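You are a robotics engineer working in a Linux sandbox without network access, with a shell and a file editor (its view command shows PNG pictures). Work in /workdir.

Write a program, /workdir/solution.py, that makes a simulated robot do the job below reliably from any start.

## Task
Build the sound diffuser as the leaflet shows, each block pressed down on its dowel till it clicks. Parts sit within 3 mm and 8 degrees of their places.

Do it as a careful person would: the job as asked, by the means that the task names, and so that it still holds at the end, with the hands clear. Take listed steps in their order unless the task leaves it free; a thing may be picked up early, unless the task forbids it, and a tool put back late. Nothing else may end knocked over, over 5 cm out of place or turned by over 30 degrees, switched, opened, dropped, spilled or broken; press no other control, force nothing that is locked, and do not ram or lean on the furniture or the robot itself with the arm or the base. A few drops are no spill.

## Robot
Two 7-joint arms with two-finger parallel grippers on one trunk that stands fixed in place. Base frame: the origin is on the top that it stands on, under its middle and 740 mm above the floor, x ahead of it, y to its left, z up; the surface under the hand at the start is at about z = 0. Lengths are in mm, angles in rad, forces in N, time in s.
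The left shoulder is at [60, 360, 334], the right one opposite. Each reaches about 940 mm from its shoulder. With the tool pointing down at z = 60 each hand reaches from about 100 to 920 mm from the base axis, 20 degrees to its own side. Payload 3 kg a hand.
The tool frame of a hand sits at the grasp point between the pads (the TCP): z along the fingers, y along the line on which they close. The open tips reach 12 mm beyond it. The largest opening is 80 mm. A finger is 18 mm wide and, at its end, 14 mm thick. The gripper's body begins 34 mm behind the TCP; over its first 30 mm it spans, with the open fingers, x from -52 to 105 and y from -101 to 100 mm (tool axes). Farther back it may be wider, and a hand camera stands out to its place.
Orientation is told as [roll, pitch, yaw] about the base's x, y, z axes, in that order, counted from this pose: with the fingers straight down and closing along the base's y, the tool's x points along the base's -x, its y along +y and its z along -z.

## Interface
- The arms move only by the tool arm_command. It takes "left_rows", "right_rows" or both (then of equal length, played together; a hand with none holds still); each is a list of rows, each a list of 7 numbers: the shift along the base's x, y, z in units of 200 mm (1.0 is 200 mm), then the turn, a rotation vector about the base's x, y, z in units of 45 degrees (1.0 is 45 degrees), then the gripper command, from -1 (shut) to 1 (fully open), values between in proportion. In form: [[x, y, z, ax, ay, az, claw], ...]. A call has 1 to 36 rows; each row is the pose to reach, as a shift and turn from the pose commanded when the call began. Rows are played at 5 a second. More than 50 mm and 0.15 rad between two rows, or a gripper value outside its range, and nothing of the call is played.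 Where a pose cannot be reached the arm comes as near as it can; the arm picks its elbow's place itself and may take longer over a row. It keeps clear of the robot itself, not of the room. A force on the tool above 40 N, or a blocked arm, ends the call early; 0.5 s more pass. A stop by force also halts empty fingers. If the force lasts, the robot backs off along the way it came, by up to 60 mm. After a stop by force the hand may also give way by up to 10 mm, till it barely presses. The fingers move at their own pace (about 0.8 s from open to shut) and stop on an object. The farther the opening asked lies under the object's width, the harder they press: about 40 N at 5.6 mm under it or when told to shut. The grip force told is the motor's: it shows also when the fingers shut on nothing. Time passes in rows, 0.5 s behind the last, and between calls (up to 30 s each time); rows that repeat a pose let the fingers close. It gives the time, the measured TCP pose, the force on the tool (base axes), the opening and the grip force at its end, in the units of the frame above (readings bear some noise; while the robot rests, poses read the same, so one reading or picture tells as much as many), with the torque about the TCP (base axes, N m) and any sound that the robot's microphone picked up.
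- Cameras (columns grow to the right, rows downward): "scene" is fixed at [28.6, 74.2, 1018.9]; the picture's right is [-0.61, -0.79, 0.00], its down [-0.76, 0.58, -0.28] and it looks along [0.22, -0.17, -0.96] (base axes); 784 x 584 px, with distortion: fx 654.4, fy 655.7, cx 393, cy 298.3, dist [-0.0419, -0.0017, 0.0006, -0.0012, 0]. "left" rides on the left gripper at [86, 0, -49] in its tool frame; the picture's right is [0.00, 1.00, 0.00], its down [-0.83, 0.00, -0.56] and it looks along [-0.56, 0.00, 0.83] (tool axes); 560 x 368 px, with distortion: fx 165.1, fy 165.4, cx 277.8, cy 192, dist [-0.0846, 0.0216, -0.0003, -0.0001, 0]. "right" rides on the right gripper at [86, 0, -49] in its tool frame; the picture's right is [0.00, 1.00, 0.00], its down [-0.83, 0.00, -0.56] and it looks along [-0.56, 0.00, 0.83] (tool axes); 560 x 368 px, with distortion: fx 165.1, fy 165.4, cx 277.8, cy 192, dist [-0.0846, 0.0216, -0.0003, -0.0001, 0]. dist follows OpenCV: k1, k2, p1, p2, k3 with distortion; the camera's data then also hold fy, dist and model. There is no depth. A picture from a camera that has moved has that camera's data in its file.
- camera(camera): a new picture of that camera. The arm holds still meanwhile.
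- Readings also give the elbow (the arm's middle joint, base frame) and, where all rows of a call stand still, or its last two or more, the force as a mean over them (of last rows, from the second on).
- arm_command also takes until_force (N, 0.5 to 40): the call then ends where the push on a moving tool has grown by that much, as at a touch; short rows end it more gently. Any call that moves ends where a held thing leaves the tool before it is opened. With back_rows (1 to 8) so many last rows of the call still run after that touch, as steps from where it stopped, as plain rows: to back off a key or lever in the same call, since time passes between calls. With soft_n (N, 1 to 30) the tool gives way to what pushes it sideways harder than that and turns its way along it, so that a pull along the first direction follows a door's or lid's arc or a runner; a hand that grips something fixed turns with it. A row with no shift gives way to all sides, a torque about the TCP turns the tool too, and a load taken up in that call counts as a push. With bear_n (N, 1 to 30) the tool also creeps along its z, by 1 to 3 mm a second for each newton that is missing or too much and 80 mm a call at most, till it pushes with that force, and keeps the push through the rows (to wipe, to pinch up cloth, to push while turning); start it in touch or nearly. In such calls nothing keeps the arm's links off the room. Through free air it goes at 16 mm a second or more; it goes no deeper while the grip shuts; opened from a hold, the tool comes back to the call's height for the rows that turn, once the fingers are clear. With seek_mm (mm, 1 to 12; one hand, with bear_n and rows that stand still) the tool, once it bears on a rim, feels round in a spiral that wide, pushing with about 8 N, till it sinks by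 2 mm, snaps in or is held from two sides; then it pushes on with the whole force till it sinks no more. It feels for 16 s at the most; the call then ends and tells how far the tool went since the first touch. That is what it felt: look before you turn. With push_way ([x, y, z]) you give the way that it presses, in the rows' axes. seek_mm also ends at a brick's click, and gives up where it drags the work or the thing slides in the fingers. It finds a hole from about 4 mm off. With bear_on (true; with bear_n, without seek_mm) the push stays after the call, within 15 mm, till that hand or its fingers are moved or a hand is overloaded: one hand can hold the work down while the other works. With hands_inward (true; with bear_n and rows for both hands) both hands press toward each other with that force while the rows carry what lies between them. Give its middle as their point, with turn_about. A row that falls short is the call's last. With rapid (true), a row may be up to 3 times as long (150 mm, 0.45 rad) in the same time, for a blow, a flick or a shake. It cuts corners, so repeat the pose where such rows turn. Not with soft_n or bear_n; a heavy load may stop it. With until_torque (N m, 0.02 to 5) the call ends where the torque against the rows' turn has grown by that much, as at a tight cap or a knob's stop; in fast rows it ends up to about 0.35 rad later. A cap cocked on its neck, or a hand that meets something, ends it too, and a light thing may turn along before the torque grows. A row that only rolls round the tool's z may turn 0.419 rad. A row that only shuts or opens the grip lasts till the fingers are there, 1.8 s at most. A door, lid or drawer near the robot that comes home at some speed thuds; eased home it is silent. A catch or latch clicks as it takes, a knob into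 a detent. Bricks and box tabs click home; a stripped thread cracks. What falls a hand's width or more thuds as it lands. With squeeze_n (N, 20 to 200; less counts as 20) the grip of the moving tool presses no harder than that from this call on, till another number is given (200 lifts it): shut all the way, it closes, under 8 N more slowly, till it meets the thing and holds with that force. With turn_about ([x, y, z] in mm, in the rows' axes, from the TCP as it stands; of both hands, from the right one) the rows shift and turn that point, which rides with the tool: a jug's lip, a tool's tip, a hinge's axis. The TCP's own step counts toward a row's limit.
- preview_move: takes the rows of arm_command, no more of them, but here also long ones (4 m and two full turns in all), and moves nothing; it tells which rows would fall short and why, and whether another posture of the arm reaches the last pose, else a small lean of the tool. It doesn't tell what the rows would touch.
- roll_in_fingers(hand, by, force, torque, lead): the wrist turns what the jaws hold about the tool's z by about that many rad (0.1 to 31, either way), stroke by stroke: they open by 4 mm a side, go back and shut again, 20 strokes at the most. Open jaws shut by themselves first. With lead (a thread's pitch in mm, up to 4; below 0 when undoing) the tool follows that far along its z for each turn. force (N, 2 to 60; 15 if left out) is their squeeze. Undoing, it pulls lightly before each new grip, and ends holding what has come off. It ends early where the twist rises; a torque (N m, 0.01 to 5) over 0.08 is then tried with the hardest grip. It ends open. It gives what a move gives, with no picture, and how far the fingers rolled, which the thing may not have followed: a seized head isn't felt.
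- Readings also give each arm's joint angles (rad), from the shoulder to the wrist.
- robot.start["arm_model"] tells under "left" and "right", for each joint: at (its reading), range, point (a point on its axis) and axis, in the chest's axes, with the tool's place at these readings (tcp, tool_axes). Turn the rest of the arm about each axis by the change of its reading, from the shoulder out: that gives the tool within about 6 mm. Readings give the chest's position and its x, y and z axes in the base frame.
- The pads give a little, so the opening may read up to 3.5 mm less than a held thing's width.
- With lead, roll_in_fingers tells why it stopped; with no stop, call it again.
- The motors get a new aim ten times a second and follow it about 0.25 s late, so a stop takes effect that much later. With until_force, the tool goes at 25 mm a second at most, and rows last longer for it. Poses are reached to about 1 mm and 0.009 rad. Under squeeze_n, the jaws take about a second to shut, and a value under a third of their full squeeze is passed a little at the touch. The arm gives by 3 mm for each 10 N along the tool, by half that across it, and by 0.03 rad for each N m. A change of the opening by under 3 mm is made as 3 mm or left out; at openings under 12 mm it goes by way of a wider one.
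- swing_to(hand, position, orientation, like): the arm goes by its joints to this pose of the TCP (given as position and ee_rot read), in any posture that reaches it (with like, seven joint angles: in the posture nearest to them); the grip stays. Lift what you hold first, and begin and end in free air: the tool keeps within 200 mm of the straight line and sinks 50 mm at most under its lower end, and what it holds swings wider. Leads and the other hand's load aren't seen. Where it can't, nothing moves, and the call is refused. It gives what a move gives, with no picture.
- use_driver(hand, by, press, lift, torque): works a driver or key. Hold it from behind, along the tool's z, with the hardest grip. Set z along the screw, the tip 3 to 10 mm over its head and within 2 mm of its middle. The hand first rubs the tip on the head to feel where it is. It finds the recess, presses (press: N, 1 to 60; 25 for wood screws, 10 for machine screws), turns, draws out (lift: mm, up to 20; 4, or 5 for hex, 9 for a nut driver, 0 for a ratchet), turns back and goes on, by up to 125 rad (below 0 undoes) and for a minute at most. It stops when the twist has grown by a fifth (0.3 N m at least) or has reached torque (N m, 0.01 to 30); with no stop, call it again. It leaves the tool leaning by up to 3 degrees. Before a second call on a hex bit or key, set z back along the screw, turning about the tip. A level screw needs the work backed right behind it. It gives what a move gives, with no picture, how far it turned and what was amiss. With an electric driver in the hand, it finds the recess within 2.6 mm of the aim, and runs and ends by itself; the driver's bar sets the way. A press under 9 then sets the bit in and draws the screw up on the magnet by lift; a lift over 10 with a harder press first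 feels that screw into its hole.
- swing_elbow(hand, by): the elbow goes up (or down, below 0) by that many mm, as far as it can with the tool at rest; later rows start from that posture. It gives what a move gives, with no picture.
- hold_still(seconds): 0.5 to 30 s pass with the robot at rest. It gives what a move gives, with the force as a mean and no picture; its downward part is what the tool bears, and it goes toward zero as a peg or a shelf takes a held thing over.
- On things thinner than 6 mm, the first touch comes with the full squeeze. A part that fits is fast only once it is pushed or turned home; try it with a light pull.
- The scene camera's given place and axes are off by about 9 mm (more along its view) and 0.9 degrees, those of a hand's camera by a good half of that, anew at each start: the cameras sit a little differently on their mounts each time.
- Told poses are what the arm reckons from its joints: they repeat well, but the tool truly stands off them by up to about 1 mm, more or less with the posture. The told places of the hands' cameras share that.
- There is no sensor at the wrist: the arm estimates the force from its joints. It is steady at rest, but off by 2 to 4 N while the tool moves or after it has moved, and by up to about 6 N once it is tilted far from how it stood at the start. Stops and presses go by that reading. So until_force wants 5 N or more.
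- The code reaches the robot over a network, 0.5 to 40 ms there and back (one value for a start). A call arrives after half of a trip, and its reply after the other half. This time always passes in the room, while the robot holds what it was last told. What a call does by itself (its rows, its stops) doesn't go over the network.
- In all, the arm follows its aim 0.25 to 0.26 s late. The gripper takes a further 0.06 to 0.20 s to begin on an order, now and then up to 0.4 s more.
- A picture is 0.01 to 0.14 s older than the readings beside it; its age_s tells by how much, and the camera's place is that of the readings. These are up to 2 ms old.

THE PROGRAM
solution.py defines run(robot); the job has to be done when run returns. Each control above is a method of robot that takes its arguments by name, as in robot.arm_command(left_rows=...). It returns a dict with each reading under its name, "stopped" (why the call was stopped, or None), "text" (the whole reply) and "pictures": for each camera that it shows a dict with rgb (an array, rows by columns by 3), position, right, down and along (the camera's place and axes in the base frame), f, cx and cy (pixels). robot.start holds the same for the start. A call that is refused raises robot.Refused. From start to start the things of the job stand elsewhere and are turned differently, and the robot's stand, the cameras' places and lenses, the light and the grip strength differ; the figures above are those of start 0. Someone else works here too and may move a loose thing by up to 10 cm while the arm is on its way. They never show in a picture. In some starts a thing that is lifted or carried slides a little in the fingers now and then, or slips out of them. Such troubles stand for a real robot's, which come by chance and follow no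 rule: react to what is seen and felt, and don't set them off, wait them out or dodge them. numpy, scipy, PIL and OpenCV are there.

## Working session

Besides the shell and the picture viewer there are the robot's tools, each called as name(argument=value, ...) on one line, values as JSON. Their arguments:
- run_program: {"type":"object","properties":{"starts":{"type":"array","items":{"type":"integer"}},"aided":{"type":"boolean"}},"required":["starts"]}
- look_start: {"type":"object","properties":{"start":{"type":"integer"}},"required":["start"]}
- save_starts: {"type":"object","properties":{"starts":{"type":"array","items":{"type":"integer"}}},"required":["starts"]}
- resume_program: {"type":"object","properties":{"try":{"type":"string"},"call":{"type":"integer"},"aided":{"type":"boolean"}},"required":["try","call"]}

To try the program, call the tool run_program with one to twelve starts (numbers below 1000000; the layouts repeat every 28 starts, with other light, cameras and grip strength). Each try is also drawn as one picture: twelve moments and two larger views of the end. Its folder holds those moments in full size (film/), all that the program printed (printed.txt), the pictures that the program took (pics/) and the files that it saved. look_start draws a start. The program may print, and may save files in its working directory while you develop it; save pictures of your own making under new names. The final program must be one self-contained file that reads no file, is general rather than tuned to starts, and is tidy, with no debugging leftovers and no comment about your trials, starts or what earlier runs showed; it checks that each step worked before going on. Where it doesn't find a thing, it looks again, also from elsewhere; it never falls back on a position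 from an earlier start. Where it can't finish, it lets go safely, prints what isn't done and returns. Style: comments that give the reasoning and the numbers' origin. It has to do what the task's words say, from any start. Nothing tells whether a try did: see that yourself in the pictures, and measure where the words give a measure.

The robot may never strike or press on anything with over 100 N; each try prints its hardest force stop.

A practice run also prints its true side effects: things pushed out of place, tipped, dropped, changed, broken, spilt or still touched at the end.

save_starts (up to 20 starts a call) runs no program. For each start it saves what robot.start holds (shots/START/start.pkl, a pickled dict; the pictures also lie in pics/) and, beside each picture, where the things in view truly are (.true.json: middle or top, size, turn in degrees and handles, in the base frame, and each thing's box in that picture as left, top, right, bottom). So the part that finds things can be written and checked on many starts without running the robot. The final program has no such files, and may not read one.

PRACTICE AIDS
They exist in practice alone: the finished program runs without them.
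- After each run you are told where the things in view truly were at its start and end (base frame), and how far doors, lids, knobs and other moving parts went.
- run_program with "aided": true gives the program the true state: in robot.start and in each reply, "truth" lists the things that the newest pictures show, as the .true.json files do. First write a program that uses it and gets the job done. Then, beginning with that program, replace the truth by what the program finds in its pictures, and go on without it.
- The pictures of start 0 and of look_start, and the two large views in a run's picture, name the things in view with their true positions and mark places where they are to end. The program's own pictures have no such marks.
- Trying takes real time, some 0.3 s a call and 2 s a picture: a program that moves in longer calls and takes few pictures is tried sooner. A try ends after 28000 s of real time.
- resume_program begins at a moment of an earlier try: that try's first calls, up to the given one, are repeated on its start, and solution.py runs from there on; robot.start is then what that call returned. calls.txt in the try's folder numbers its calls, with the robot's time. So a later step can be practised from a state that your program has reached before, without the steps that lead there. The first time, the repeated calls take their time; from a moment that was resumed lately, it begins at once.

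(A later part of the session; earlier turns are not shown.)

```bash
cd /workdir; cat src/b_vision.py | head -330
```

```text
# ---------------------------------------------------------------------------------------- pictures

def lookup(image, uv):
    """The image's values at any array of pixel places (OpenCV wants them in rows of limited length)."""
    flat = uv.reshape(-1, 2).astype(np.float32)
    rows = np.resize(flat, (len(flat) // 512 + 1, 512, 2))
    values = cv2.remap(image, rows, None, cv2.INTER_LINEAR, borderMode=cv2.BORDER_REPLICATE)
    return values.reshape((-1,) + image.shape[2:])[:len(flat)].reshape(uv.shape[:-1] + image.shape[2:])


@dataclass
class Calibration:
    """What a hand camera learns from the backboard: how it sits on its mount, and its colour cast."""
    mount: np.ndarray = field(default_factory=lambda: np.zeros(6))
    board_colour: np.ndarray = None


class View:
    """One picture of a hand camera."""

    def __init__(self, picture, calibration, hand):
        self.rgb = cv2.GaussianBlur(picture['rgb'].astype(np.float32), (0, 0), 0.6)
        self.told_eye = np.array(picture['position'], float)
        self.told_axes = np.array([picture['right'], picture['down'], picture['along']], float).T
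        self.focus = np.array([picture['f'], picture.get('fy', picture['f'])])
        self.middle = np.array([picture['cx'], picture['cy']])
        self.dist = np.array(picture.get('dist', [0] * 5), float)
        self.calibration, self.hand = calibration, hand
        # Edge strength with the edge's direction doubled, so that its sign doesn't matter. It counts
        # relative to the brightness and levels off at 8 % a pixel: edges in shadow weigh as much.
        gx, gy = (cv2.Sobel(self.rgb, -1, *order, scale=1 / 8) / (self.rgb.mean(2, keepdims=True) + 25)
                  for order in ((1, 0), (0, 1)))
        xx, yy, xy = (gx * gx).sum(2), (gy * gy).sum(2), (gx * gy).sum(2)
        self.edge_map = cv2.GaussianBlur(np.dstack([xx - yy, 2 * xy]) / (xx + yy + 0.08 ** 2)[..., None], (0, 0), 1.0)

    @property
    def eye(self):
        return self.told_eye + self.told_axes @ self.calibration.mount[:3]

    @property
    def axes(self):
        return self.told_axes @ cv2.Rodrigues(self.calibration.mount[3:])[0]

    def project(self, points):
        local = (points - self.eye) @ self.axes
        x, y = (np.clip(local[..., k] / np.maximum(local[..., 2], 1e-3), -9, 9) for k in (0, 1))
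        k1, k2, p1, p2, k3 = self.dist
        r2 = x * x + y * y
        gain = 1 + r2 * (k1 + r2 * (k2 + r2 * k3))
        bent = [x * gain + 2 * p1 * x * y + p2 * (r2 + 2 * x * x), y * gain + p1 * (r2 + 2 * y * y) + 2 * p2 * x * y]
        return np.stack(bent, -1) * self.focus + self.middle

    def rays(self, uv):
        xy = cv2.undistortPointsIter(((uv - self.middle) / self.focus)[:, None], np.eye(3), self.dist, None, None,
                                     (cv2.TERM_CRITERIA_COUNT, 30, 0))[:, 0]
        return unit(np.c_[xy, np.ones(len(xy))] @ self.axes.T)

    def sees(self, points, boxes=(), grow=-0.3):
        uv = self.project(points)
        seen = np.asarray(((uv > 3) & (uv < np.array(self.rgb.shape[1::-1]) - 4)).all(-1))
        inside, eye = points[seen], self.eye
        hidden = [box.hides(eye, inside, 2.0) for box in self.hand] + [box.hides(eye, inside, grow) for box in boxes]
        seen[seen.copy()] = ~np.any(hidden, 0)
        return seen

    def colour(self, points):
        return lookup(self.rgb, self.project(points))

    def steepness(self, points):
        """A weight for what the view tells about level faces: high where it looks straight down on them."""
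        return np.clip(unit(self.eye - points)[..., 2], 0, 1) ** 4

    def support(self, points, ways):
        """From -1 to 1: whether the picture has an edge at each point that runs the given way."""
        uv = self.project(points)
        u, v = np.moveaxis(unit(self.project(points + ways) - uv), -1, 0)
        edge = lookup(self.edge_map, uv)
        return edge[..., 0] * (v * v - u * u) - edge[..., 1] * 2 * u * v

    def trace(self, points, ways, reach):
        """The nearest clear edge within reach (pixels) across each expected one: normal, place, strength."""
        uv = self.project(points)
        along = unit(self.project(points + ways) - uv)
        across = along[:, ::-1] * [1, -1]
        steps = np.arange(-reach - 1, reach + 1.01, 0.5)
        line = uv[:, None] + across[:, None] * steps[:, None]
        profile = sum(lookup(self.rgb, line + k * along[:, None]) for k in (-1, 0, 1)) / 3
        slope = np.linalg.norm(profile[:, 2:] - profile[:, :-2], axis=-1)
        before, here, after = slope[:, :-2], slope[:, 1:-1], slope[:, 2:]
        contrast = here / (profile[:, 2:-2].mean(-1) + 25)
        strength = contrast ** 2 / (contrast ** 2 + 0.08 ** 2) * ((here >= before) & (here > after))
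        best = np.arange(len(uv)), (strength * np.exp(-(steps[2:-2] / reach) ** 2)).argmax(1)
        # A parabola through the three slopes gives the peak to a fraction of a pixel.
        peak = 0.5 * (after[best] - before[best]) / (2 * here[best] - before[best] - after[best] + 1e-6)
        return across, (uv * across).sum(1) + steps[2:-2][best[1]] + 0.5 * np.clip(peak, -0.5, 0.5), strength[best]


def fit(views, model, start, spread, reaches=(3, 2, 1.5)):
    """Fit a model's edges to the pictures; model(numbers) gives points, directions and what may hide them.

    The numbers are held to their start within the spread, so one that the pictures don't show stays put.
    Returns the numbers and the share of the visible edges that the pictures bear out.
    """
    start, spread = np.array(start, float), np.array(spread, float)
    x = np.zeros(len(start))
    for reach in reaches:
        points, ways, boxes = model(start + x * spread)
        shown = [view.sees(points, boxes) for view in views]
        traces = [view.trace(points[k], ways[k], reach) for view, k in zip(views, shown)]
        strength = np.concatenate([t[2] for t in traces])

        def misses(at):
            moved = model(start + at * spread)[0]
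            return np.concatenate([(v.project(moved[k]) * t[0]).sum(1) - t[1] for v, k, t in zip(views, shown, traces)])

        miss = misses(x)
        slopes = np.stack([(misses(x + nudge) - miss) / 1e-3 for nudge in 1e-3 * np.eye(len(x))], 1)
        step = np.zeros(len(x))
        for scale in reach * np.array([0.8, 0.5, 0.35, 0.25, 0.25]):    # stray edges count less and less
            weighted = slopes.T * strength / (1 + ((miss + slopes @ step) / scale) ** 2) ** 2
            step = np.linalg.solve(weighted @ slopes + np.eye(len(x)), -weighted @ miss - x)
        x += step
    agreement = strength * np.exp(-0.5 * (misses(x) / 0.6) ** 2)
    return start + x * spread, agreement.sum() / max(len(agreement), 20)


# ---------------------------------------------------------------------------------------- blocks

def likeness(view, points, kind):
    """From 0 to 1: whether the view shows that kind of wood at the points.

    Ratios between the channels, taken relative to the grey backboard, hardly change with light or shade. The
    bounds enclose each wood's measured tint, and fade out towards those of the other woods and of the trays.
    """
    tone = (view.colour(points) + 3) / view.calibration.board_colour
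    red, yellow = np.log(tone[..., 0] / tone[..., 1]), np.log(tone[..., 1] / tone[..., 2])
    if kind == 'pale':
        return ramp(red, 0.12, 0.18) * ramp(red, 0.44, 0.36) * ramp(yellow, 0.19, 0.26)
    if kind == 'honey':
        return ramp(red, 0.32, 0.4) * ramp(red, 0.9, 0.75) * ramp(yellow, 0.24, 0.34)
    if kind == 'red':
        return ramp(red, 0.32, 0.45) * ramp(yellow - 0.15 * red, 0.22, 0.12)
    light = tone[..., 1] - 0.25 * view.steepness(points)    # seen from straight above, the varnish mirrors the lamps
    return ramp(red, -0.05, 0.08) * ramp(red, 0.55, 0.35) * ramp(yellow, 0.4, 0.2) * ramp(light, 0.8, 0.6)


def wood(block, views, others):
    """The share of the block's uppermost face that shows its kind of wood."""
    lid = block.lid()
    skin = np.array(list(itertools.product(*[np.linspace(4 - h, h - 4, 5) if h else [0] for h in lid.half])))
    skin = lid.centre + skin @ lid.axes.T
    shades = np.concatenate([likeness(view, skin[view.sees(skin, others)], block.kind) for view in views])
    return shades.sum() / max(len(shades), 1)


def refine(block, views, others, spread, frame=np.eye(3), reaches=(3, 2, 1.5)):
    """The block fitted to the pictures; spread is how far it may shift along and turn about the frame's axes."""
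    points, ways = Box([0, 0, 0], 2 * block.half, block.axes).edges()

    def moved(numbers):
        return block.centre + frame @ numbers[:3], cv2.Rodrigues(frame @ numbers[3:])[0]

    def model(numbers):
        centre, spin = moved(numbers)
        return centre + points @ spin.T, ways @ spin.T, [Box(centre, 2 * block.half, spin @ block.axes), *others]

    numbers, agreement = fit(views, model, np.zeros(6), spread, reaches)
    centre, spin = moved(numbers)
    return Block(block.kind, centre, spin @ block.axes, agreement, block.sure)


def scan(block, views, others, shifts, spins):
    """The block moved by that one of the shifts and spins (rotation vectors) that suits the pictures best."""
    points, ways = block.edges(7)
    spins = Rotation.from_rotvec(spins).as_matrix()
    turned = spins.transpose(0, 2, 1)[:, None]
    total = np.zeros((len(spins), len(shifts)))
    for view in views:
        shown = view.sees(points, [block, *others])
        moved = block.centre + shifts[:, None] + (points[shown] - block.centre) @ turned
        total += view.support(moved, ways[shown] @ turned).sum(-1)
    spin, shift = np.unravel_index(total.argmax(), total.shape)
    return Block(block.kind, block.centre + shifts[shift], spins[spin] @ block.axes, sure=block.sure)


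def confirmed(block, views, others, lean=1e-3):
    """A resting block, fitted and scored by both its edges and its colour."""
    block = refine(block, views, others, (5, 5, 2, lean, lean, 0.15))
    block.score *= wood(block, views, others)
    return block


def showing(block, views, others):
    """Up to four views that show enough of the block's uppermost face, those from straight above first."""
    outline = block.lid().edges()[0]
    views = [view for view in views if view.sees(outline, others).mean() > 0.35]
    return sorted(views, key=lambda view: -view.steepness(block.centre))[:4]


def follow(block, views, others):
    """A resting block in new pictures: where it was, unless it fits clearly better nearby; None if it is gone.

    In plain view a block scores 0.6 to 0.9; stray edges in an empty place give about 0.2.
    """
    views = showing(block, views, others)
    if not views:
        return block
    shifts, spins = grid(-14, 15, -14, 15, 0, 2.0).reshape(-1, 3), np.outer(np.arange(-4, 5) * 0.08, [0, 0, 1])
    spread = (3, 3, 1.5, 1e-3, 1e-3, 0.1)
    stayed, moved = (refine(b, views, others, spread) for b in (block, scan(block, views, others, shifts, spins)))
    found = moved if moved.score > max(stayed.score + 0.1, 0.45) else stayed
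    # In the hand's shadow the edges may be faint; then the colour has to tell.
    return found if found.score > 0.35 or found.score > 0.2 and wood(found, views, others) > 0.5 else None


def follow_held(block, view, pose):
    """A held block in a new picture: as it was, unless it fits clearly better slid down or swivelled on the pads."""
    axes = tool_axes(pose)
    closing, pads = axes[:, 1], pose[:3] + PADS * axes[:, 2]
    shifts = grid(-4.5, 5, -15, 5, 0, 1.5).reshape(-1, 3) @ [np.cross(closing, UP[:3]), UP[:3], closing]
    slides = []
    for spin in Rotation.from_rotvec(np.outer(np.arange(-3, 4) * 0.1, closing)).as_matrix():
        swivelled = block.carried(pads - spin @ pads, spin)
        guess = scan(swivelled, [view], [], shifts, np.outer([-0.033, 0, 0.033], closing))
        slides.append(refine(guess, [view], [], (2, 0.7, 2, 0.003, 0.04, 0.003), axes))
    stayed = refine(block, [view], [], (1.5, 0.7, 1.5, 0.003, 0.015, 0.003), axes)
    slid = max(slides, key=lambda slide: slide.score)
    return slid if slid.score > stayed.score + 0.08 else stayed


def candidates(views, kind, known):
    """Blocks of one kind, upright or lying, best first: patches of its colour at the height of its top."""
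    found = []
    for tilt, tall in ((0, HEIGHT[kind]), (np.pi / 2, SIDE)):
        plane = grid(*BENCH, tall + 2, 4.0)     # trays are 4 mm thick, so halfway between tray and bench
        weights = np.array([view.sees(plane) * view.steepness(plane) for view in views])
        votes = np.array([likeness(view, plane, kind) for view in views])
        # Only where the colour shows at all is it worth asking what the known blocks hide.
        likely = cv2.dilate(np.uint8((weights * votes).sum(0) > 0.2 * weights.sum(0) + 0.01), np.ones((7, 7))) > 0
        for view, weight in zip(views, weights):
            weight[likely] *= view.sees(plane[likely], known)
        vote = cv2.GaussianBlur(np.float32((weights * votes).sum(0) / (weights.sum(0) + 0.05)), (0, 0), 2.0)
        peaks = np.argwhere((vote == cv2.dilate(vote, np.ones((7, 7)))) & (vote > 0.4))
        shifts, yaws = grid(-12, 13, -12, 13, 0, 3.0).reshape(-1, 1, 3), np.arange(0, np.pi / 2 + tilt, 0.13)
        points, ways = Block(kind, [0, 0, -tall / 2], turn(0, 0, tilt)).lid().edges(7)
        turned = turn(yaws).transpose(0, 2, 1)[:, None]
        for i, j in sorted(peaks, key=lambda peak: -vote[tuple(peak)])[:30]:
            best = [views[k] for k in np.argsort(-weights[:, i, j])[:4] if weights[k, i, j] > 0.05]
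            if not best or any(box.distance(plane[i, j] - [0, 0, 10]) == 0 for box in known):
                continue
            support = sum(view.support(plane[i, j] + shifts + points @ turned, ways @ turned) for view in best).mean(-1)
            yaw, shift = np.unravel_index(support.argmax(), support.shape)
            if support.max() > 0.12 * len(best):
                centre = plane[i, j] + shifts[shift, 0] - [0, 0, tall / 2]
                found.append(confirmed(Block(kind, centre, turn(yaws[yaw], 0, tilt)), best, known))
    return sorted(found, key=lambda block: -block.score)


def closest(views, place, count):
    return sorted(views, key=lambda view: np.linalg.norm(view.eye - [*place[:2], 0]))[:count]


def tumbled(views, kind, known, near, reach):
    """The block that suits the pictures best within reach of a place, however it lies or leans.

    Thousands of guesses are rated by the colour that the views agree on inside them and by their edges. The
    better ones breed guesses nearby, round by round, and the last dozen are fitted.
    """
    step, count, rng = 5.0, 6000, np.random.default_rng(0)
    corner = near * [1, 1, 0] - [reach + 60, reach + 60, 10]
    space = corner + step * np.moveaxis(np.indices([int(2 * (reach + 60) / step)] * 2 + [48]), 0, -1)
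    views, known = closest(views, near, 6), [box for box in known if box.distance(near) < reach + 150]
    seen = np.array([view.sees(space, known) for view in views])
    vote = sum(shown * likeness(view, space, kind) for view, shown in zip(views, seen)) / (seen.sum(0) + 0.3)
    vote[np.any([space[..., 2] < 0] + [box.distance(space) == 0 for box in known], 0)] = -1
    shape = Block(kind, [0, 0, 0], np.eye(3))
    skin = Box([0, 0, 0], 2 * shape.half - 7).edges(14)[0]
    rim, ways = shape.edges(11)
    outward = np.sign(rim) * (np.abs(rim) > shape.half - 0.1)   # the normals of the two faces at each edge

    def cells(points):
        indices = np.clip(np.rint((points - corner) / step), 0, np.array(vote.shape) - 1).astype(int)
        return tuple(np.moveaxis(indices, -1, 0))

    def rate(centres, spins):
        turned = spins.as_matrix().transpose(0, 2, 1)
        points, along = centres[:, None] + rim @ turned, ways @ turned
        support, total, at = 0, 30, cells(points)
        for view, unhidden in zip(views, seen):
            eye = spins.apply(view.eye - centres, inverse=True)
            shown = (((eye[:, None] - rim) * outward).max(-1) > 0) & unhidden[at]
            support, total = support + (view.support(points, along) * shown).sum(1), total + shown.sum(1)
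        return vote[cells(centres[:, None] + skin @ turned)].mean(1) + 1.5 * support / total

    odds = np.maximum(ndimage.gaussian_filter(np.maximum(vote, 0), 1.5), 0.01) ** 6
    odds *= (vote >= 0) & (np.linalg.norm((space - near)[..., :2], axis=-1) < reach)
    centres = rng.choice(space.reshape(-1, 3), count, p=odds.ravel() / odds.sum())
    # Most blocks come to rest on a face or an edge, and on the bench; so most first guesses do, too.
    yaws, rolls, tilts = rng.uniform(0, 2 * np.pi, (3, count))
    sort = rng.integers(5, size=count)
    axes = turn(yaws, rolls * (sort > 2), np.choose(sort, [0, np.pi / 2, tilts, np.pi / 2, tilts]))
    centres[::2, 2] = 2 + np.abs(axes[::2, 2]) @ shape.half
    spins = Rotation.from_matrix(axes)
    best = np.argsort(-rate(centres, spins))
    for keep, spread in zip(np.geomspace(count / 6, 12, 14).astype(int), np.geomspace(5, 1, 14)):
        brood = count // keep // 2
        parents = np.repeat(best[:keep], brood)
        size = spread * rng.uniform(0.3, 1.3, (len(parents), 1))
        size[::brood] = 0
        centres = centres[parents] + size * rng.normal(size=(len(parents), 3))
        spins = Rotation.from_rotvec(size / shape.half.max() * rng.normal(size=(len(parents), 3))) * spins[parents]
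        ratings = rate(centres, spins).reshape(keep, brood)
        best = (ratings.argmax(1) + brood * np.arange(keep))[np.argsort(-ratings.max(1))]
    found = []
    for centre, axes in zip(centres[best], spins[best].as_matrix()):
        found.append(confirmed(Block(kind, centre, axes), views, known, lean=0.1))
        found.append(confirmed(found[-1].levelled(), views, known))
    return max(found, key=lambda block: block.score + 0.04 * block.level)


def find_hole(block, views, others):
    """Weigh the block's two ends, a dark middle against a plain face, and turn its axes to suit."""
    for view, end in itertools.product(views, (1, -1)):
        middle = block.centre + end * block.half[2] * block.axes[:, 2]
        points = middle + np.vstack([1.5 * RING, 10 * RING]) @ block.axes.T    # within and around the 8 mm hole
        facing, distance = end * block.axes[:, 2] @ unit(view.eye - middle), np.linalg.norm(view.eye - middle)
        shaded = end * block.axes[2, 2] > 0.5 and distance < 230    # so near, the camera's shadow looks like a hole
        if facing > 0.25 and not shaded and view.sees(points, others).all():
            light = view.colour(points).sum(1) + 15
            contrast = 1 - light[:8].mean() / np.median(light[8:])
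```

run_program(starts=[73,74,75,76,77,78,79,80,81,82,83,84], aided=false)

```text
start 73: the program ran to its end; ended at 1427 s after 813 calls; force stops 0; side effects: none; picture: runs/033_start73/film.png
truly, at the start (base frame, mm): diffuser backboard middle [267.0, -58.0, 17.0], turned -91.0 degrees; pale wooden block middle [225.0, 175.0, 17.0], turned -180.0 degrees; pale wooden block middle [210.0, -250.0, 17.0], turned -87.0 degrees; pale wooden block middle [130.0, 237.0, 13.0], turned 157.0 degrees; pale wooden block middle [210.0, -325.0, 17.0], turned -88.0 degrees; honey wooden block middle [210.0, -400.0, 29.0], turned -89.0 degrees; honey wooden block middle [117.0, 136.0, 19.0], turned 66.0 degrees; honey wooden block middle [285.0, -250.0, 29.0], turned -86.0 degrees; honey wooden block middle [285.0, 270.0, 29.0], turned -92.0 degrees; honey wooden block middle [285.0, 195.0, 29.0], turned -92.0 degrees; red wooden block middle [285.0, -325.0, 42.0], turned -86.0 degrees; red wooden block middle [285.0, 120.0, 42.0], turned -93.0 degrees; red wooden block middle [285.0, -400.0, 42.0], turned -89.0 degrees; red wooden block middle [360.0, -250.0, 42.0], turned -88.0 degrees; dark wooden block middle [360.0, 270.0, 54.0], turned -94.0 degrees; dark wooden block middle [360.0, -325.0, 54.0], turned -87.0 degrees
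truly, at the end (base frame, mm): diffuser backboard middle [265.0, -56.0, 17.0], turned -91.0 degrees; pale wooden block middle [254.0, 22.0, 33.0], turned -91.0 degrees; pale wooden block middle [290.0, -134.0, 33.0], turned -91.0 degrees; pale wooden block middle [214.0, -55.0, 33.0], turned 179.0 degrees; pale wooden block middle [331.0, -57.0, 33.0], turned -91.0 degrees; honey wooden block middle [213.0, -94.0, 45.0], turned -1.0 degrees; honey wooden block middle [332.0, 21.0, 45.0], turned -90.0 degrees; honey wooden block middle [329.0, -135.0, 45.0], turned -91.0 degrees; honey wooden block middle [214.0, -16.0, 45.0], turned -91.0 degrees; honey wooden block middle [292.0, -56.0, 45.0], turned -91.0 degrees; red wooden block middle [293.0, 22.0, 58.0], turned -1.0 degrees; red wooden block middle [253.0, -17.0, 58.0], turned -91.0 degrees; red wooden block middle [330.0, -96.0, 58.0], turned -1.0 degrees; red wooden block middle [251.0, -134.0, 58.0], turned -90.0 degrees; dark wooden block middle [215.0, 23.0, 70.0], turned -91.0 degrees; dark wooden block middle [291.0, -95.0, 70.0], turned -91.0 degrees
a block slipped out of the fingers; looking again
a block slipped out of the fingers; looking again
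Done: every block has clicked onto its dowel.

start 74: the program ran to its end; ended at 1232 s after 708 calls; force stops 0; side effects: none; picture: runs/033_start74/film.png
truly, at the start (base frame, mm): diffuser backboard middle [263.0, -57.0, 17.0], turned -90.0 degrees; pale wooden block middle [210.0, 270.0, 17.0], turned -90.0 degrees; pale wooden block middle [210.0, -250.0, 17.0], turned -87.0 degrees; pale wooden block middle [193.0, 178.0, 17.0], turned 177.0 degrees; pale wooden block middle [210.0, -325.0, 17.0], turned -88.0 degrees; honey wooden block middle [210.0, -400.0, 29.0], turned -89.0 degrees; honey wooden block middle [115.0, 136.0, 19.0], turned -91.0 degrees; honey wooden block middle [285.0, -250.0, 29.0], turned -86.0 degrees; honey wooden block middle [285.0, 270.0, 29.0], turned -92.0 degrees; honey wooden block middle [285.0, 195.0, 29.0], turned -92.0 degrees; red wooden block middle [285.0, -325.0, 42.0], turned -86.0 degrees; red wooden block middle [285.0, 120.0, 42.0], turned -93.0 degrees; red wooden block middle [285.0, -400.0, 42.0], turned -89.0 degrees; red wooden block middle [360.0, -250.0, 42.0], turned -88.0 degrees; dark wooden block middle [360.0, 270.0, 54.0], turned -94.0 degrees; dark wooden block middle [360.0, -325.0, 54.0], turned -87.0 degrees
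truly, at the end (base frame, mm): diffuser backboard middle [261.0, -57.0, 17.0], turned -90.0 degrees; pale wooden block middle [210.0, -58.0, 33.0], turned -90.0 degrees; pale wooden block middle [289.0, -135.0, 33.0], turned -90.0 degrees; pale wooden block middle [249.0, 21.0, 33.0], turned 90.0 degrees; pale wooden block middle [327.0, -57.0, 33.0], turned 1.0 degrees; honey wooden block middle [210.0, -97.0, 45.0], turned 1.0 degrees; honey wooden block middle [327.0, 21.0, 45.0], turned 1.0 degrees; honey wooden block middle [328.0, -135.0, 45.0], turned -89.0 degrees; honey wooden block middle [210.0, -19.0, 45.0], turned -90.0 degrees; honey wooden block middle [288.0, -57.0, 45.0], turned -90.0 degrees; red wooden block middle [250.0, -135.0, 58.0], turned -89.0 degrees; red wooden block middle [249.0, -18.0, 58.0], turned -89.0 degrees; red wooden block middle [288.0, 21.0, 58.0], turned 1.0 degrees; red wooden block middle [327.0, -96.0, 58.0], turned -90.0 degrees; dark wooden block middle [210.0, 20.0, 70.0], turned -89.0 degrees; dark wooden block middle [288.0, -96.0, 70.0], turned -89.0 degrees
Done: every block has clicked onto its dowel.

start 75: the program ran to its end; ended at 1210 s after 723 calls; force stops 0; side effects: none; picture: runs/033_start75/film.png
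truly, at the start (base frame, mm): diffuser backboard middle [252.0, -17.0, 17.0], turned -95.0 degrees; pale wooden block middle [210.0, 320.0, 17.0], turned -90.0 degrees; pale wooden block middle [210.0, -200.0, 17.0], turned -87.0 degrees; pale wooden block middle [210.0, -275.0, 17.0], turned -88.0 degrees; honey wooden block middle [210.0, -350.0, 29.0], turned -89.0 degrees; honey wooden block middle [285.0, -200.0, 29.0], turned -86.0 degrees; honey wooden block middle [285.0, 320.0, 29.0], turned -92.0 degrees; honey wooden block middle [285.0, 245.0, 29.0], turned -92.0 degrees; red wooden block middle [285.0, -275.0, 42.0], turned -86.0 degrees; red wooden block middle [285.0, 170.0, 42.0], turned -93.0 degrees; red wooden block middle [285.0, -350.0, 42.0], turned -89.0 degrees; red wooden block middle [360.0, -200.0, 42.0], turned -88.0 degrees; dark wooden block middle [360.0, 320.0, 54.0], turned -94.0 degrees; dark wooden block middle [360.0, -275.0, 54.0], turned -87.0 degrees; dark wooden block middle [360.0, 245.0, 54.0], turned -90.0 degrees; dark wooden block middle [360.0, 170.0, 54.0], turned -93.0 degrees
truly, at the end (base frame, mm): diffuser backboard middle [248.0, -16.0, 17.0], turned -95.0 degrees; pale wooden block middle [314.0, -21.0, 33.0], turned 175.0 degrees; pale wooden block middle [269.0, -96.0, 33.0], turned -95.0 degrees; pale wooden block middle [243.0, 63.0, 33.0], turned 175.0 degrees; pale wooden block middle [197.0, -12.0, 33.0], turned -94.0 degrees; honey wooden block middle [194.0, -50.0, 45.0], turned -5.0 degrees; honey wooden block middle [200.0, 27.0, 45.0], turned 85.0 degrees; honey wooden block middle [307.0, -99.0, 45.0], turned -95.0 degrees; honey wooden block middle [320.0, 56.0, 45.0], turned 175.0 degrees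; honey wooden block middle [275.0, -18.0, 45.0], turned -95.0 degrees; red wooden block middle [230.0, -93.0, 58.0], turned -5.0 degrees; red wooden block middle [281.0, 60.0, 58.0], turned -5.0 degrees; red wooden block middle [311.0, -60.0, 58.0], turned -95.0 degrees; dark wooden block middle [236.0, -15.0, 70.0], turned -95.0 degrees; dark wooden block middle [204.0, 66.0, 70.0], turned -95.0 degrees; dark wooden block middle [317.0, 18.0, 70.0], turned -95.0 degrees
Done: every block has clicked onto its dowel.

start 76: the program ran to its end; ended at 1416 s after 797 calls; force stops 0; side effects: none; picture: runs/033_start76/film.png
truly, at the start (base frame, mm): diffuser backboard middle [278.0, -68.0, 17.0], turned -95.0 degrees; pale wooden block middle [140.0, 232.0, 13.0], turned 95.0 degrees; pale wooden block middle [210.0, -250.0, 17.0], turned -87.0 degrees; pale wooden block middle [141.0, 155.0, 13.0], turned -82.0 degrees; pale wooden block middle [210.0, -325.0, 17.0], turned -88.0 degrees; honey wooden block middle [210.0, -400.0, 29.0], turned -89.0 degrees; honey wooden block middle [201.0, 178.0, 23.0], turned -2.0 degrees; honey wooden block middle [285.0, -250.0, 29.0], turned -86.0 degrees; honey wooden block middle [285.0, 270.0, 29.0], turned -92.0 degrees; honey wooden block middle [285.0, 195.0, 29.0], turned -92.0 degrees; red wooden block middle [285.0, -325.0, 42.0], turned -86.0 degrees; red wooden block middle [285.0, 120.0, 42.0], turned -93.0 degrees; red wooden block middle [285.0, -400.0, 42.0], turned -89.0 degrees; red wooden block middle [360.0, -250.0, 42.0], turned -88.0 degrees; dark wooden block middle [360.0, 270.0, 54.0], turned -94.0 degrees; dark wooden block middle [360.0, -325.0, 54.0], turned -87.0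 degrees
truly, at the end (base frame, mm): diffuser backboard middle [278.0, -69.0, 17.0], turned -95.0 degrees; pale wooden block middle [273.0, 10.0, 33.0], turned 85.0 degrees; pale wooden block middle [298.0, -149.0, 33.0], turned -95.0 degrees; pale wooden block middle [227.0, -64.0, 33.0], turned -95.0 degrees; pale wooden block middle [344.0, -75.0, 33.0], turned -5.0 degrees; honey wooden block middle [224.0, -103.0, 45.0], turned -95.0 degrees; honey wooden block middle [231.0, -25.0, 45.0], turned -5.0 degrees; honey wooden block middle [337.0, -152.0, 45.0], turned -95.0 degrees; honey wooden block middle [351.0, 3.0, 45.0], turned -5.0 degrees; honey wooden block middle [305.0, -71.0, 45.0], turned -95.0 degrees; red wooden block middle [259.0, -145.0, 58.0], turned -95.0 degrees; red wooden block middle [270.0, -29.0, 58.0], turned -95.0 degrees; red wooden block middle [312.0, 7.0, 58.0], turned -5.0 degrees; red wooden block middle [341.0, -113.0, 58.0], turned -95.0 degrees; dark wooden block middle [234.0, 13.0, 70.0], turned -95.0 degrees; dark wooden block middle [302.0, -110.0, 70.0], turned -95.0 degrees
a red block is no longer where it was; looking again
a honey block is no longer where it was; looking again
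Done: every block has clicked onto its dowel.

start 77: the program ran to its end; ended at 1044 s after 624 calls; force stops 0; side effects: none; picture: runs/033_start77/film.png
truly, at the start (base frame, mm): diffuser backboard middle [274.0, 35.0, 17.0], turned -90.0 degrees; pale wooden block middle [237.0, 367.0, 17.0], turned -90.0 degrees; pale wooden block middle [210.0, -150.0, 17.0], turned -87.0 degrees; pale wooden block middle [236.0, 292.0, 17.0], turned -94.0 degrees; pale wooden block middle [210.0, -225.0, 17.0], turned -88.0 degrees; honey wooden block middle [210.0, -300.0, 29.0], turned -89.0 degrees; honey wooden block middle [141.0, 225.0, 19.0], turned -81.0 degrees; honey wooden block middle [285.0, -150.0, 29.0], turned -86.0 degrees; honey wooden block middle [312.0, 366.0, 29.0], turned -92.0 degrees; honey wooden block middle [311.0, 291.0, 29.0], turned -92.0 degrees; red wooden block middle [285.0, -225.0, 42.0], turned -86.0 degrees; red wooden block middle [311.0, 216.0, 42.0], turned -94.0 degrees; red wooden block middle [285.0, -300.0, 42.0], turned -89.0 degrees; red wooden block middle [360.0, -150.0, 42.0], turned -88.0 degrees; dark wooden block middle [387.0, 366.0, 54.0], turned -94.0 degrees; dark wooden block middle [360.0, -225.0, 54.0], turned -87.0 degrees
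truly, at the end (base frame, mm): diffuser backboard middle [274.0, 37.0, 17.0], turned -90.0 degrees; pale wooden block middle [340.0, 37.0, 33.0], turned 0.0 degrees; pale wooden block middle [301.0, -41.0, 33.0], turned -90.0 degrees; pale wooden block middle [262.0, 115.0, 33.0], turned -90.0 degrees; pale wooden block middle [223.0, 37.0, 33.0], turned -90.0 degrees; honey wooden block middle [340.0, -41.0, 45.0], turned -90.0 degrees; honey wooden block middle [223.0, -2.0, 45.0], turned 90.0 degrees; honey wooden block middle [301.0, 37.0, 45.0], turned -90.0 degrees; honey wooden block middle [340.0, 115.0, 45.0], turned 180.0 degrees; honey wooden block middle [223.0, 76.0, 45.0], turned -90.0 degrees; red wooden block middle [262.0, -41.0, 58.0], turned -89.0 degrees; red wooden block middle [301.0, 115.0, 58.0], turned -90.0 degrees; red wooden block middle [262.0, 76.0, 58.0], turned -90.0 degrees; red wooden block middle [340.0, -2.0, 58.0], turned -90.0 degrees; dark wooden block middle [301.0, -2.0, 70.0], turned -180.0 degrees; dark wooden block middle [223.0, -41.0, 70.0], turned -90.0 degrees
Done: every block has clicked onto its dowel.

start 78: the program ran to its end; ended at 1245 s after 707 calls; force stops 0; side effects: none; picture: runs/033_start78/film.png
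truly, at the start (base frame, mm): diffuser backboard middle [265.0, 130.0, 17.0], turned -86.0 degrees; pale wooden block middle [216.0, 409.0, 17.0], turned -137.0 degrees; pale wooden block middle [210.0, -50.0, 17.0], turned -87.0 degrees; pale wooden block middle [235.0, 316.0, 17.0], turned -46.0 degrees; pale wooden block middle [210.0, -125.0, 17.0], turned -88.0 degrees; honey wooden block middle [210.0, -200.0, 29.0], turned -89.0 degrees; honey wooden block middle [120.0, 466.0, 19.0], turned -137.0 degrees; honey wooden block middle [285.0, -50.0, 29.0], turned -86.0 degrees; honey wooden block middle [300.0, 472.0, 29.0], turned -89.0 degrees; honey wooden block middle [303.0, 397.0, 29.0], turned -90.0 degrees; red wooden block middle [285.0, -125.0, 42.0], turned -86.0 degrees; red wooden block middle [305.0, 322.0, 42.0], turned -91.0 degrees; red wooden block middle [285.0, -200.0, 42.0], turned -89.0 degrees; red wooden block middle [360.0, -50.0, 42.0], turned -88.0 degrees; dark wooden block middle [375.0, 475.0, 54.0], turned -92.0 degrees; dark wooden block middle [360.0, -125.0, 54.0], turned -87.0 degrees
truly, at the end (base frame, mm): diffuser backboard middle [266.0, 133.0, 17.0], turned -86.0 degrees; pale wooden block middle [297.0, 57.0, 33.0], turned -86.0 degrees; pale wooden block middle [249.0, 210.0, 33.0], turned -86.0 degrees; pale wooden block middle [331.0, 137.0, 33.0], turned -86.0 degrees; honey wooden block middle [326.0, 215.0, 45.0], turned 3.0 degrees; honey wooden block middle [293.0, 135.0, 45.0], turned 94.0 degrees; honey wooden block middle [212.0, 169.0, 45.0], turned -86.0 degrees; honey wooden block middle [336.0, 60.0, 45.0], turned -86.0 degrees; honey wooden block middle [217.0, 91.0, 45.0], turned 3.0 degrees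; red wooden block middle [251.0, 171.0, 58.0], turned 4.0 degrees; red wooden block middle [259.0, 55.0, 58.0], turned -176.0 degrees; red wooden block middle [288.0, 213.0, 58.0], turned 93.0 degrees; red wooden block middle [334.0, 99.0, 58.0], turned -86.0 degrees; dark wooden block middle [220.0, 52.0, 70.0], turned -176.0 degrees; dark wooden block middle [254.0, 133.0, 70.0], turned -176.0 degrees; dark wooden block middle [295.0, 96.0, 70.0], turned -87.0 degrees
Done: every block has clicked onto its dowel.

start 79: the program ran to its end; ended at 1266 s after 745 calls; force stops 0; side effects: none; picture: runs/033_start79/film.png
truly, at the start (base frame, mm): diffuser backboard middle [263.0, -52.0, 17.0], turned -91.0 degrees; pale wooden block middle [224.0, 213.0, 17.0], turned 114.0 degrees; pale wooden block middle [210.0, -250.0, 17.0], turned -87.0 degrees; pale wooden block middle [210.0, -325.0, 17.0], turned -88.0 degrees; honey wooden block middle [210.0, -400.0, 29.0], turned -89.0 degrees; honey wooden block middle [285.0, -250.0, 29.0], turned -86.0 degrees; honey wooden block middle [285.0, 270.0, 29.0], turned -92.0 degrees; honey wooden block middle [285.0, 195.0, 29.0], turned -92.0 degrees; red wooden block middle [285.0, -325.0, 42.0], turned -86.0 degrees; red wooden block middle [285.0, 120.0, 42.0], turned -93.0 degrees; red wooden block middle [285.0, -400.0, 42.0], turned -89.0 degrees; red wooden block middle [360.0, -250.0, 42.0], turned -88.0 degrees; dark wooden block middle [360.0, 270.0, 54.0], turned -94.0 degrees; dark wooden block middle [360.0, -325.0, 54.0], turned -87.0 degrees; dark wooden block middle [360.0, 195.0, 54.0], turned -90.0 degrees; dark wooden block middle [360.0, 120.0, 54.0], turned -93.0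 degrees
truly, at the end (base frame, mm): diffuser backboard middle [262.0, -50.0, 17.0], turned -90.0 degrees; pale wooden block middle [211.0, -50.0, 33.0], turned 90.0 degrees; pale wooden block middle [289.0, -128.0, 33.0], turned -90.0 degrees; pale wooden block middle [250.0, 28.0, 33.0], turned 180.0 degrees; pale wooden block middle [328.0, -50.0, 33.0], turned -90.0 degrees; honey wooden block middle [289.0, -50.0, 45.0], turned 90.0 degrees; honey wooden block middle [328.0, -128.0, 45.0], turned -90.0 degrees; honey wooden block middle [211.0, -89.0, 45.0], turned -90.0 degrees; honey wooden block middle [211.0, -11.0, 45.0], turned 0.0 degrees; honey wooden block middle [328.0, 28.0, 45.0], turned 0.0 degrees; red wooden block middle [289.0, 28.0, 58.0], turned 0.0 degrees; red wooden block middle [250.0, -11.0, 58.0], turned -180.0 degrees; red wooden block middle [250.0, -128.0, 58.0], turned 0.0 degrees; red wooden block middle [328.0, -89.0, 58.0], turned -90.0 degrees; dark wooden block middle [211.0, 28.0, 70.0], turned -89.0 degrees; dark wooden block middle [289.0, -89.0, 70.0], turned -89.0 degrees
Done: every block has clicked onto its dowel.

start 80: the program ran to its end; ended at 1349 s after 743 calls; force stops 0; side effects: none; picture: runs/033_start80/film.png
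truly, at the start (base frame, mm): diffuser backboard middle [268.0, -72.0, 17.0], turned -91.0 degrees; pale wooden block middle [54.0, 138.0, 13.0], turned 121.0 degrees; pale wooden block middle [210.0, -250.0, 17.0], turned -87.0 degrees; pale wooden block middle [198.0, 275.0, 17.0], turned 114.0 degrees; pale wooden block middle [210.0, -325.0, 17.0], turned -88.0 degrees; honey wooden block middle [210.0, -400.0, 29.0], turned -89.0 degrees; honey wooden block middle [130.0, 118.0, 19.0], turned 73.0 degrees; honey wooden block middle [285.0, -250.0, 29.0], turned -86.0 degrees; honey wooden block middle [285.0, 270.0, 29.0], turned -92.0 degrees; honey wooden block middle [285.0, 195.0, 29.0], turned -92.0 degrees; red wooden block middle [285.0, -325.0, 42.0], turned -86.0 degrees; red wooden block middle [285.0, 120.0, 42.0], turned -93.0 degrees; red wooden block middle [285.0, -400.0, 42.0], turned -89.0 degrees; red wooden block middle [360.0, -250.0, 42.0], turned -88.0 degrees; dark wooden block middle [360.0, 270.0, 54.0], turned -94.0 degrees; dark wooden block middle [360.0, -325.0, 54.0], turned -87.0 degrees
truly, at the end (base frame, mm): diffuser backboard middle [266.0, -70.0, 17.0], turned -91.0 degrees; pale wooden block middle [256.0, 8.0, 33.0], turned 88.0 degrees; pale wooden block middle [292.0, -149.0, 33.0], turned -91.0 degrees; pale wooden block middle [332.0, -71.0, 33.0], turned 89.0 degrees; pale wooden block middle [216.0, -69.0, 33.0], turned -1.0 degrees; honey wooden block middle [216.0, -30.0, 45.0], turned 179.0 degrees; honey wooden block middle [215.0, -108.0, 45.0], turned -1.0 degrees; honey wooden block middle [331.0, -149.0, 45.0], turned -91.0 degrees; honey wooden block middle [334.0, 7.0, 45.0], turned -1.0 degrees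; honey wooden block middle [293.0, -71.0, 45.0], turned -91.0 degrees; red wooden block middle [332.0, -110.0, 58.0], turned -1.0 degrees; red wooden block middle [295.0, 7.0, 58.0], turned -91.0 degrees; red wooden block middle [255.0, -31.0, 58.0], turned -1.0 degrees; red wooden block middle [253.0, -148.0, 58.0], turned -91.0 degrees; dark wooden block middle [217.0, 9.0, 70.0], turned -91.0 degrees; dark wooden block middle [293.0, -110.0, 70.0], turned -91.0 degrees
a red block is no longer where it was; looking again
Done: every block has clicked onto its dowel.

start 81: the program ran to its end; ended at 192 s after 151 calls; force stops 0; side effects: none; picture: runs/033_start81/film.png
truly, at the start (base frame, mm): diffuser backboard middle [256.0, -58.0, 17.0], turned -94.0 degrees; pale wooden block middle [224.0, 222.0, 17.0], turned -60.0 degrees; pale wooden block middle [210.0, -250.0, 17.0], turned -87.0 degrees; pale wooden block middle [65.0, 145.0, 13.0], turned 53.0 degrees; pale wooden block middle [210.0, -325.0, 17.0], turned -88.0 degrees; honey wooden block middle [210.0, -400.0, 29.0], turned -89.0 degrees; honey wooden block middle [123.0, 224.0, 19.0], turned -111.0 degrees; honey wooden block middle [285.0, -250.0, 29.0], turned -86.0 degrees; honey wooden block middle [291.0, 274.0, 29.0], turned -91.0 degrees; honey wooden block middle [291.0, 199.0, 29.0], turned -92.0 degrees; red wooden block middle [285.0, -325.0, 42.0], turned -86.0 degrees; red wooden block middle [291.0, 124.0, 42.0], turned -93.0 degrees; red wooden block middle [285.0, -400.0, 42.0], turned -89.0 degrees; red wooden block middle [360.0, -250.0, 42.0], turned -88.0 degrees; dark wooden block middle [366.0, 274.0, 54.0], turned -94.0 degrees; dark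 wooden block middle [360.0, -325.0, 54.0], turned -87.0 degrees
truly, at the end (base frame, mm): diffuser backboard middle [256.0, -58.0, 17.0], turned -94.0 degrees; pale wooden block middle [224.0, 222.0, 17.0], turned -60.0 degrees; pale wooden block middle [210.0, -250.0, 17.0], turned -87.0 degrees; pale wooden block middle [65.0, 145.0, 13.0], turned 53.0 degrees; pale wooden block middle [210.0, -325.0, 17.0], turned -88.0 degrees; honey wooden block middle [210.0, -400.0, 29.0], turned -89.0 degrees; honey wooden block middle [123.0, 224.0, 19.0], turned -111.0 degrees; honey wooden block middle [285.0, -250.0, 29.0], turned -86.0 degrees; honey wooden block middle [291.0, 274.0, 29.0], turned -91.0 degrees; honey wooden block middle [291.0, 199.0, 29.0], turned -92.0 degrees; red wooden block middle [285.0, -325.0, 42.0], turned -86.0 degrees; red wooden block middle [291.0, 124.0, 42.0], turned -93.0 degrees; red wooden block middle [285.0, -400.0, 42.0], turned -89.0 degrees; red wooden block middle [360.0, -250.0, 42.0], turned -88.0 degrees; dark wooden block middle [366.0, 274.0, 54.0], turned -94.0 degrees; dark wooden block middle [360.0, -325.0, 54.0], turned -87.0 degrees
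the backboard was not found; looking again
Stopping: the backboard was not found.
Not done: no block is on the board.

start 82: the program ran to its end; ended at 1525 s after 900 calls; force stops 0; side effects: none; picture: runs/033_start82/film.png
truly, at the start (base frame, mm): diffuser backboard middle [259.0, -76.0, 17.0], turned -87.0 degrees; pale wooden block middle [211.0, 241.0, 17.0], turned -67.0 degrees; pale wooden block middle [210.0, -250.0, 17.0], turned -87.0 degrees; pale wooden block middle [210.0, -325.0, 17.0], turned -88.0 degrees; honey wooden block middle [210.0, -400.0, 29.0], turned -89.0 degrees; honey wooden block middle [210.0, 120.0, 29.0], turned -94.0 degrees; honey wooden block middle [285.0, -250.0, 29.0], turned -86.0 degrees; honey wooden block middle [285.0, 270.0, 29.0], turned -92.0 degrees; honey wooden block middle [285.0, 195.0, 29.0], turned -92.0 degrees; red wooden block middle [285.0, -325.0, 42.0], turned -86.0 degrees; red wooden block middle [285.0, 120.0, 42.0], turned -93.0 degrees; red wooden block middle [285.0, -400.0, 42.0], turned -89.0 degrees; red wooden block middle [360.0, -250.0, 42.0], turned -88.0 degrees; dark wooden block middle [360.0, 270.0, 54.0], turned -94.0 degrees; dark wooden block middle [360.0, -325.0, 54.0], turned -87.0 degrees; dark wooden block middle [360.0, 195.0, 54.0], turned -90.0 degrees
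truly, at the end (base frame, mm): diffuser backboard middle [259.0, -73.0, 17.0], turned -86.0 degrees; pale wooden block middle [242.0, 4.0, 33.0], turned -87.0 degrees; pale wooden block middle [291.0, -149.0, 33.0], turned -86.0 degrees; pale wooden block middle [208.0, -77.0, 33.0], turned -176.0 degrees; pale wooden block middle [325.0, -69.0, 33.0], turned -87.0 degrees; honey wooden block middle [211.0, -116.0, 45.0], turned -86.0 degrees; honey wooden block middle [320.0, 9.0, 45.0], turned -176.0 degrees; honey wooden block middle [330.0, -147.0, 45.0], turned -86.0 degrees; honey wooden block middle [286.0, -72.0, 45.0], turned -86.0 degrees; honey wooden block middle [206.0, -38.0, 45.0], turned -86.0 degrees; red wooden block middle [252.0, -152.0, 58.0], turned -177.0 degrees; red wooden block middle [281.0, 6.0, 58.0], turned -86.0 degrees; red wooden block middle [245.0, -35.0, 58.0], turned 94.0 degrees; red wooden block middle [328.0, -108.0, 58.0], turned -86.0 degrees; dark wooden block middle [213.0, -154.0, 70.0], turned -86.0 degrees; dark wooden block middle [247.0, -74.0, 70.0], turned -86.0 degrees
a red block is no longer where it was; looking again
a block slipped out of the fingers; looking again
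a honey block is no longer where it was; looking again
a block slipped out of the fingers; looking again
Done: every block has clicked onto its dowel.

start 83: the program ran to its end; ended at 1544 s after 875 calls; force stops 1, the hardest at 42 N; side effects: none; picture: runs/033_start83/film.png
truly, at the start (base frame, mm): diffuser backboard middle [258.0, -75.0, 17.0], turned -86.0 degrees; pale wooden block middle [221.0, 127.0, 17.0], turned -7.0 degrees; pale wooden block middle [210.0, -250.0, 17.0], turned -87.0 degrees; pale wooden block middle [139.0, 172.0, 13.0], turned 50.0 degrees; pale wooden block middle [210.0, -325.0, 17.0], turned -88.0 degrees; honey wooden block middle [210.0, -400.0, 29.0], turned -89.0 degrees; honey wooden block middle [81.0, 100.0, 19.0], turned 126.0 degrees; honey wooden block middle [285.0, -250.0, 29.0], turned -86.0 degrees; honey wooden block middle [285.0, 270.0, 29.0], turned -92.0 degrees; honey wooden block middle [285.0, 195.0, 29.0], turned -92.0 degrees; red wooden block middle [285.0, -325.0, 42.0], turned -86.0 degrees; red wooden block middle [285.0, 120.0, 42.0], turned -93.0 degrees; red wooden block middle [285.0, -400.0, 42.0], turned -89.0 degrees; red wooden block middle [360.0, -250.0, 42.0], turned -88.0 degrees; dark wooden block middle [360.0, 270.0, 54.0], turned -94.0 degrees; dark wooden block middle [360.0, -325.0, 54.0], turned -87.0 degrees
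truly, at the end (base frame, mm): diffuser backboard middle [255.0, -74.0, 17.0], turned -87.0 degrees; pale wooden block middle [321.0, -70.0, 33.0], turned -87.0 degrees; pale wooden block middle [286.0, -150.0, 33.0], turned -87.0 degrees; pale wooden block middle [238.0, 3.0, 33.0], turned 4.0 degrees; pale wooden block middle [204.0, -77.0, 33.0], turned -87.0 degrees; honey wooden block middle [282.0, -72.0, 45.0], turned -176.0 degrees; honey wooden block middle [206.0, -116.0, 45.0], turned -87.0 degrees; honey wooden block middle [325.0, -148.0, 45.0], turned -87.0 degrees; honey wooden block middle [316.0, 8.0, 45.0], turned -86.0 degrees; honey wooden block middle [202.0, -38.0, 45.0], turned -87.0 degrees; red wooden block middle [241.0, -36.0, 58.0], turned 4.0 degrees; red wooden block middle [277.0, 6.0, 58.0], turned -176.0 degrees; red wooden block middle [247.0, -153.0, 58.0], turned -86.0 degrees; red wooden block middle [323.0, -109.0, 58.0], turned -86.0 degrees; dark wooden block middle [208.0, -155.0, 70.0], turned -87.0 degrees; dark wooden block middle [243.0, -75.0, 70.0], turned -87.0 degrees
a pale block did not click; looking again
a block slipped out of the fingers; looking again
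a block slipped out of the fingers; looking again
Done: every block has clicked onto its dowel.

start 84: the program ran to its end; ended at 2947 s after 2448 calls; force stops 0; side effects: none; picture: runs/033_start84/film.png
truly, at the start (base frame, mm): diffuser backboard middle [256.0, -70.0, 17.0], turned -92.0 degrees; pale wooden block middle [137.0, 233.0, 13.0], turned 128.0 degrees; pale wooden block middle [210.0, -250.0, 17.0], turned -87.0 degrees; pale wooden block middle [212.0, 146.0, 17.0], turned -82.0 degrees; pale wooden block middle [210.0, -325.0, 17.0], turned -88.0 degrees; honey wooden block middle [210.0, -400.0, 29.0], turned -89.0 degrees; honey wooden block middle [130.0, 98.0, 19.0], turned -147.0 degrees; honey wooden block middle [285.0, -250.0, 29.0], turned -86.0 degrees; honey wooden block middle [285.0, 270.0, 29.0], turned -92.0 degrees; honey wooden block middle [285.0, 195.0, 29.0], turned -92.0 degrees; red wooden block middle [285.0, -325.0, 42.0], turned -86.0 degrees; red wooden block middle [285.0, 120.0, 42.0], turned -93.0 degrees; red wooden block middle [285.0, -400.0, 42.0], turned -89.0 degrees; red wooden block middle [360.0, -250.0, 42.0], turned -88.0 degrees; dark wooden block middle [360.0, 270.0, 54.0], turned -94.0 degrees; dark wooden block middle [360.0, -325.0, 54.0], turned -87.0 degrees
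truly, at the end (base frame, mm): diffuser backboard middle [254.0, -69.0, 17.0], turned -93.0 degrees; pale wooden block middle [320.0, -73.0, 33.0], turned 87.0 degrees; pale wooden block middle [276.0, -149.0, 33.0], turned -92.0 degrees; pale wooden block middle [246.0, 9.0, 33.0], turned -3.0 degrees; pale wooden block middle [203.0, -67.0, 33.0], turned -3.0 degrees; honey wooden block middle [281.0, -71.0, 45.0], turned -3.0 degrees; honey wooden block middle [201.0, -105.0, 45.0], turned 87.0 degrees; honey wooden block middle [315.0, -151.0, 45.0], turned -93.0 degrees; honey wooden block middle [324.0, 5.0, 45.0], turned -3.0 degrees; honey wooden block middle [205.0, -28.0, 45.0], turned -93.0 degrees; red wooden block middle [237.0, -146.0, 58.0], turned -3.0 degrees; red wooden block middle [285.0, 7.0, 58.0], turned -93.0 degrees; red wooden block middle [244.0, -30.0, 58.0], turned -93.0 degrees; red wooden block middle [317.0, -112.0, 58.0], turned -93.0 degrees; dark wooden block middle [199.0, -144.0, 70.0], turned 177.0 degrees; dark wooden block middle [242.0, -69.0, 70.0], turned -93.0 degrees
a block slipped out of the fingers; looking again
a block slipped out of the fingers; looking again
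a honey block found no flat place to stand; looking again
a honey block found no flat place to stand; looking again
the right wrist leant on something, up to 21 N
the right wrist leant on something, up to 5 N
the right hand stopped on its way (stopped in row 5 (right hand): the arm was blocked (hand on something outside); the commanded pose is now the measured one); looking again
a block slipped out of the fingers; looking again
a honey block had to be dragged into the open; looking again
a block slipped out of the fingers; looking again
a block slipped out of the fingers; looking again
Done: every block has clicked onto its dowel.
```

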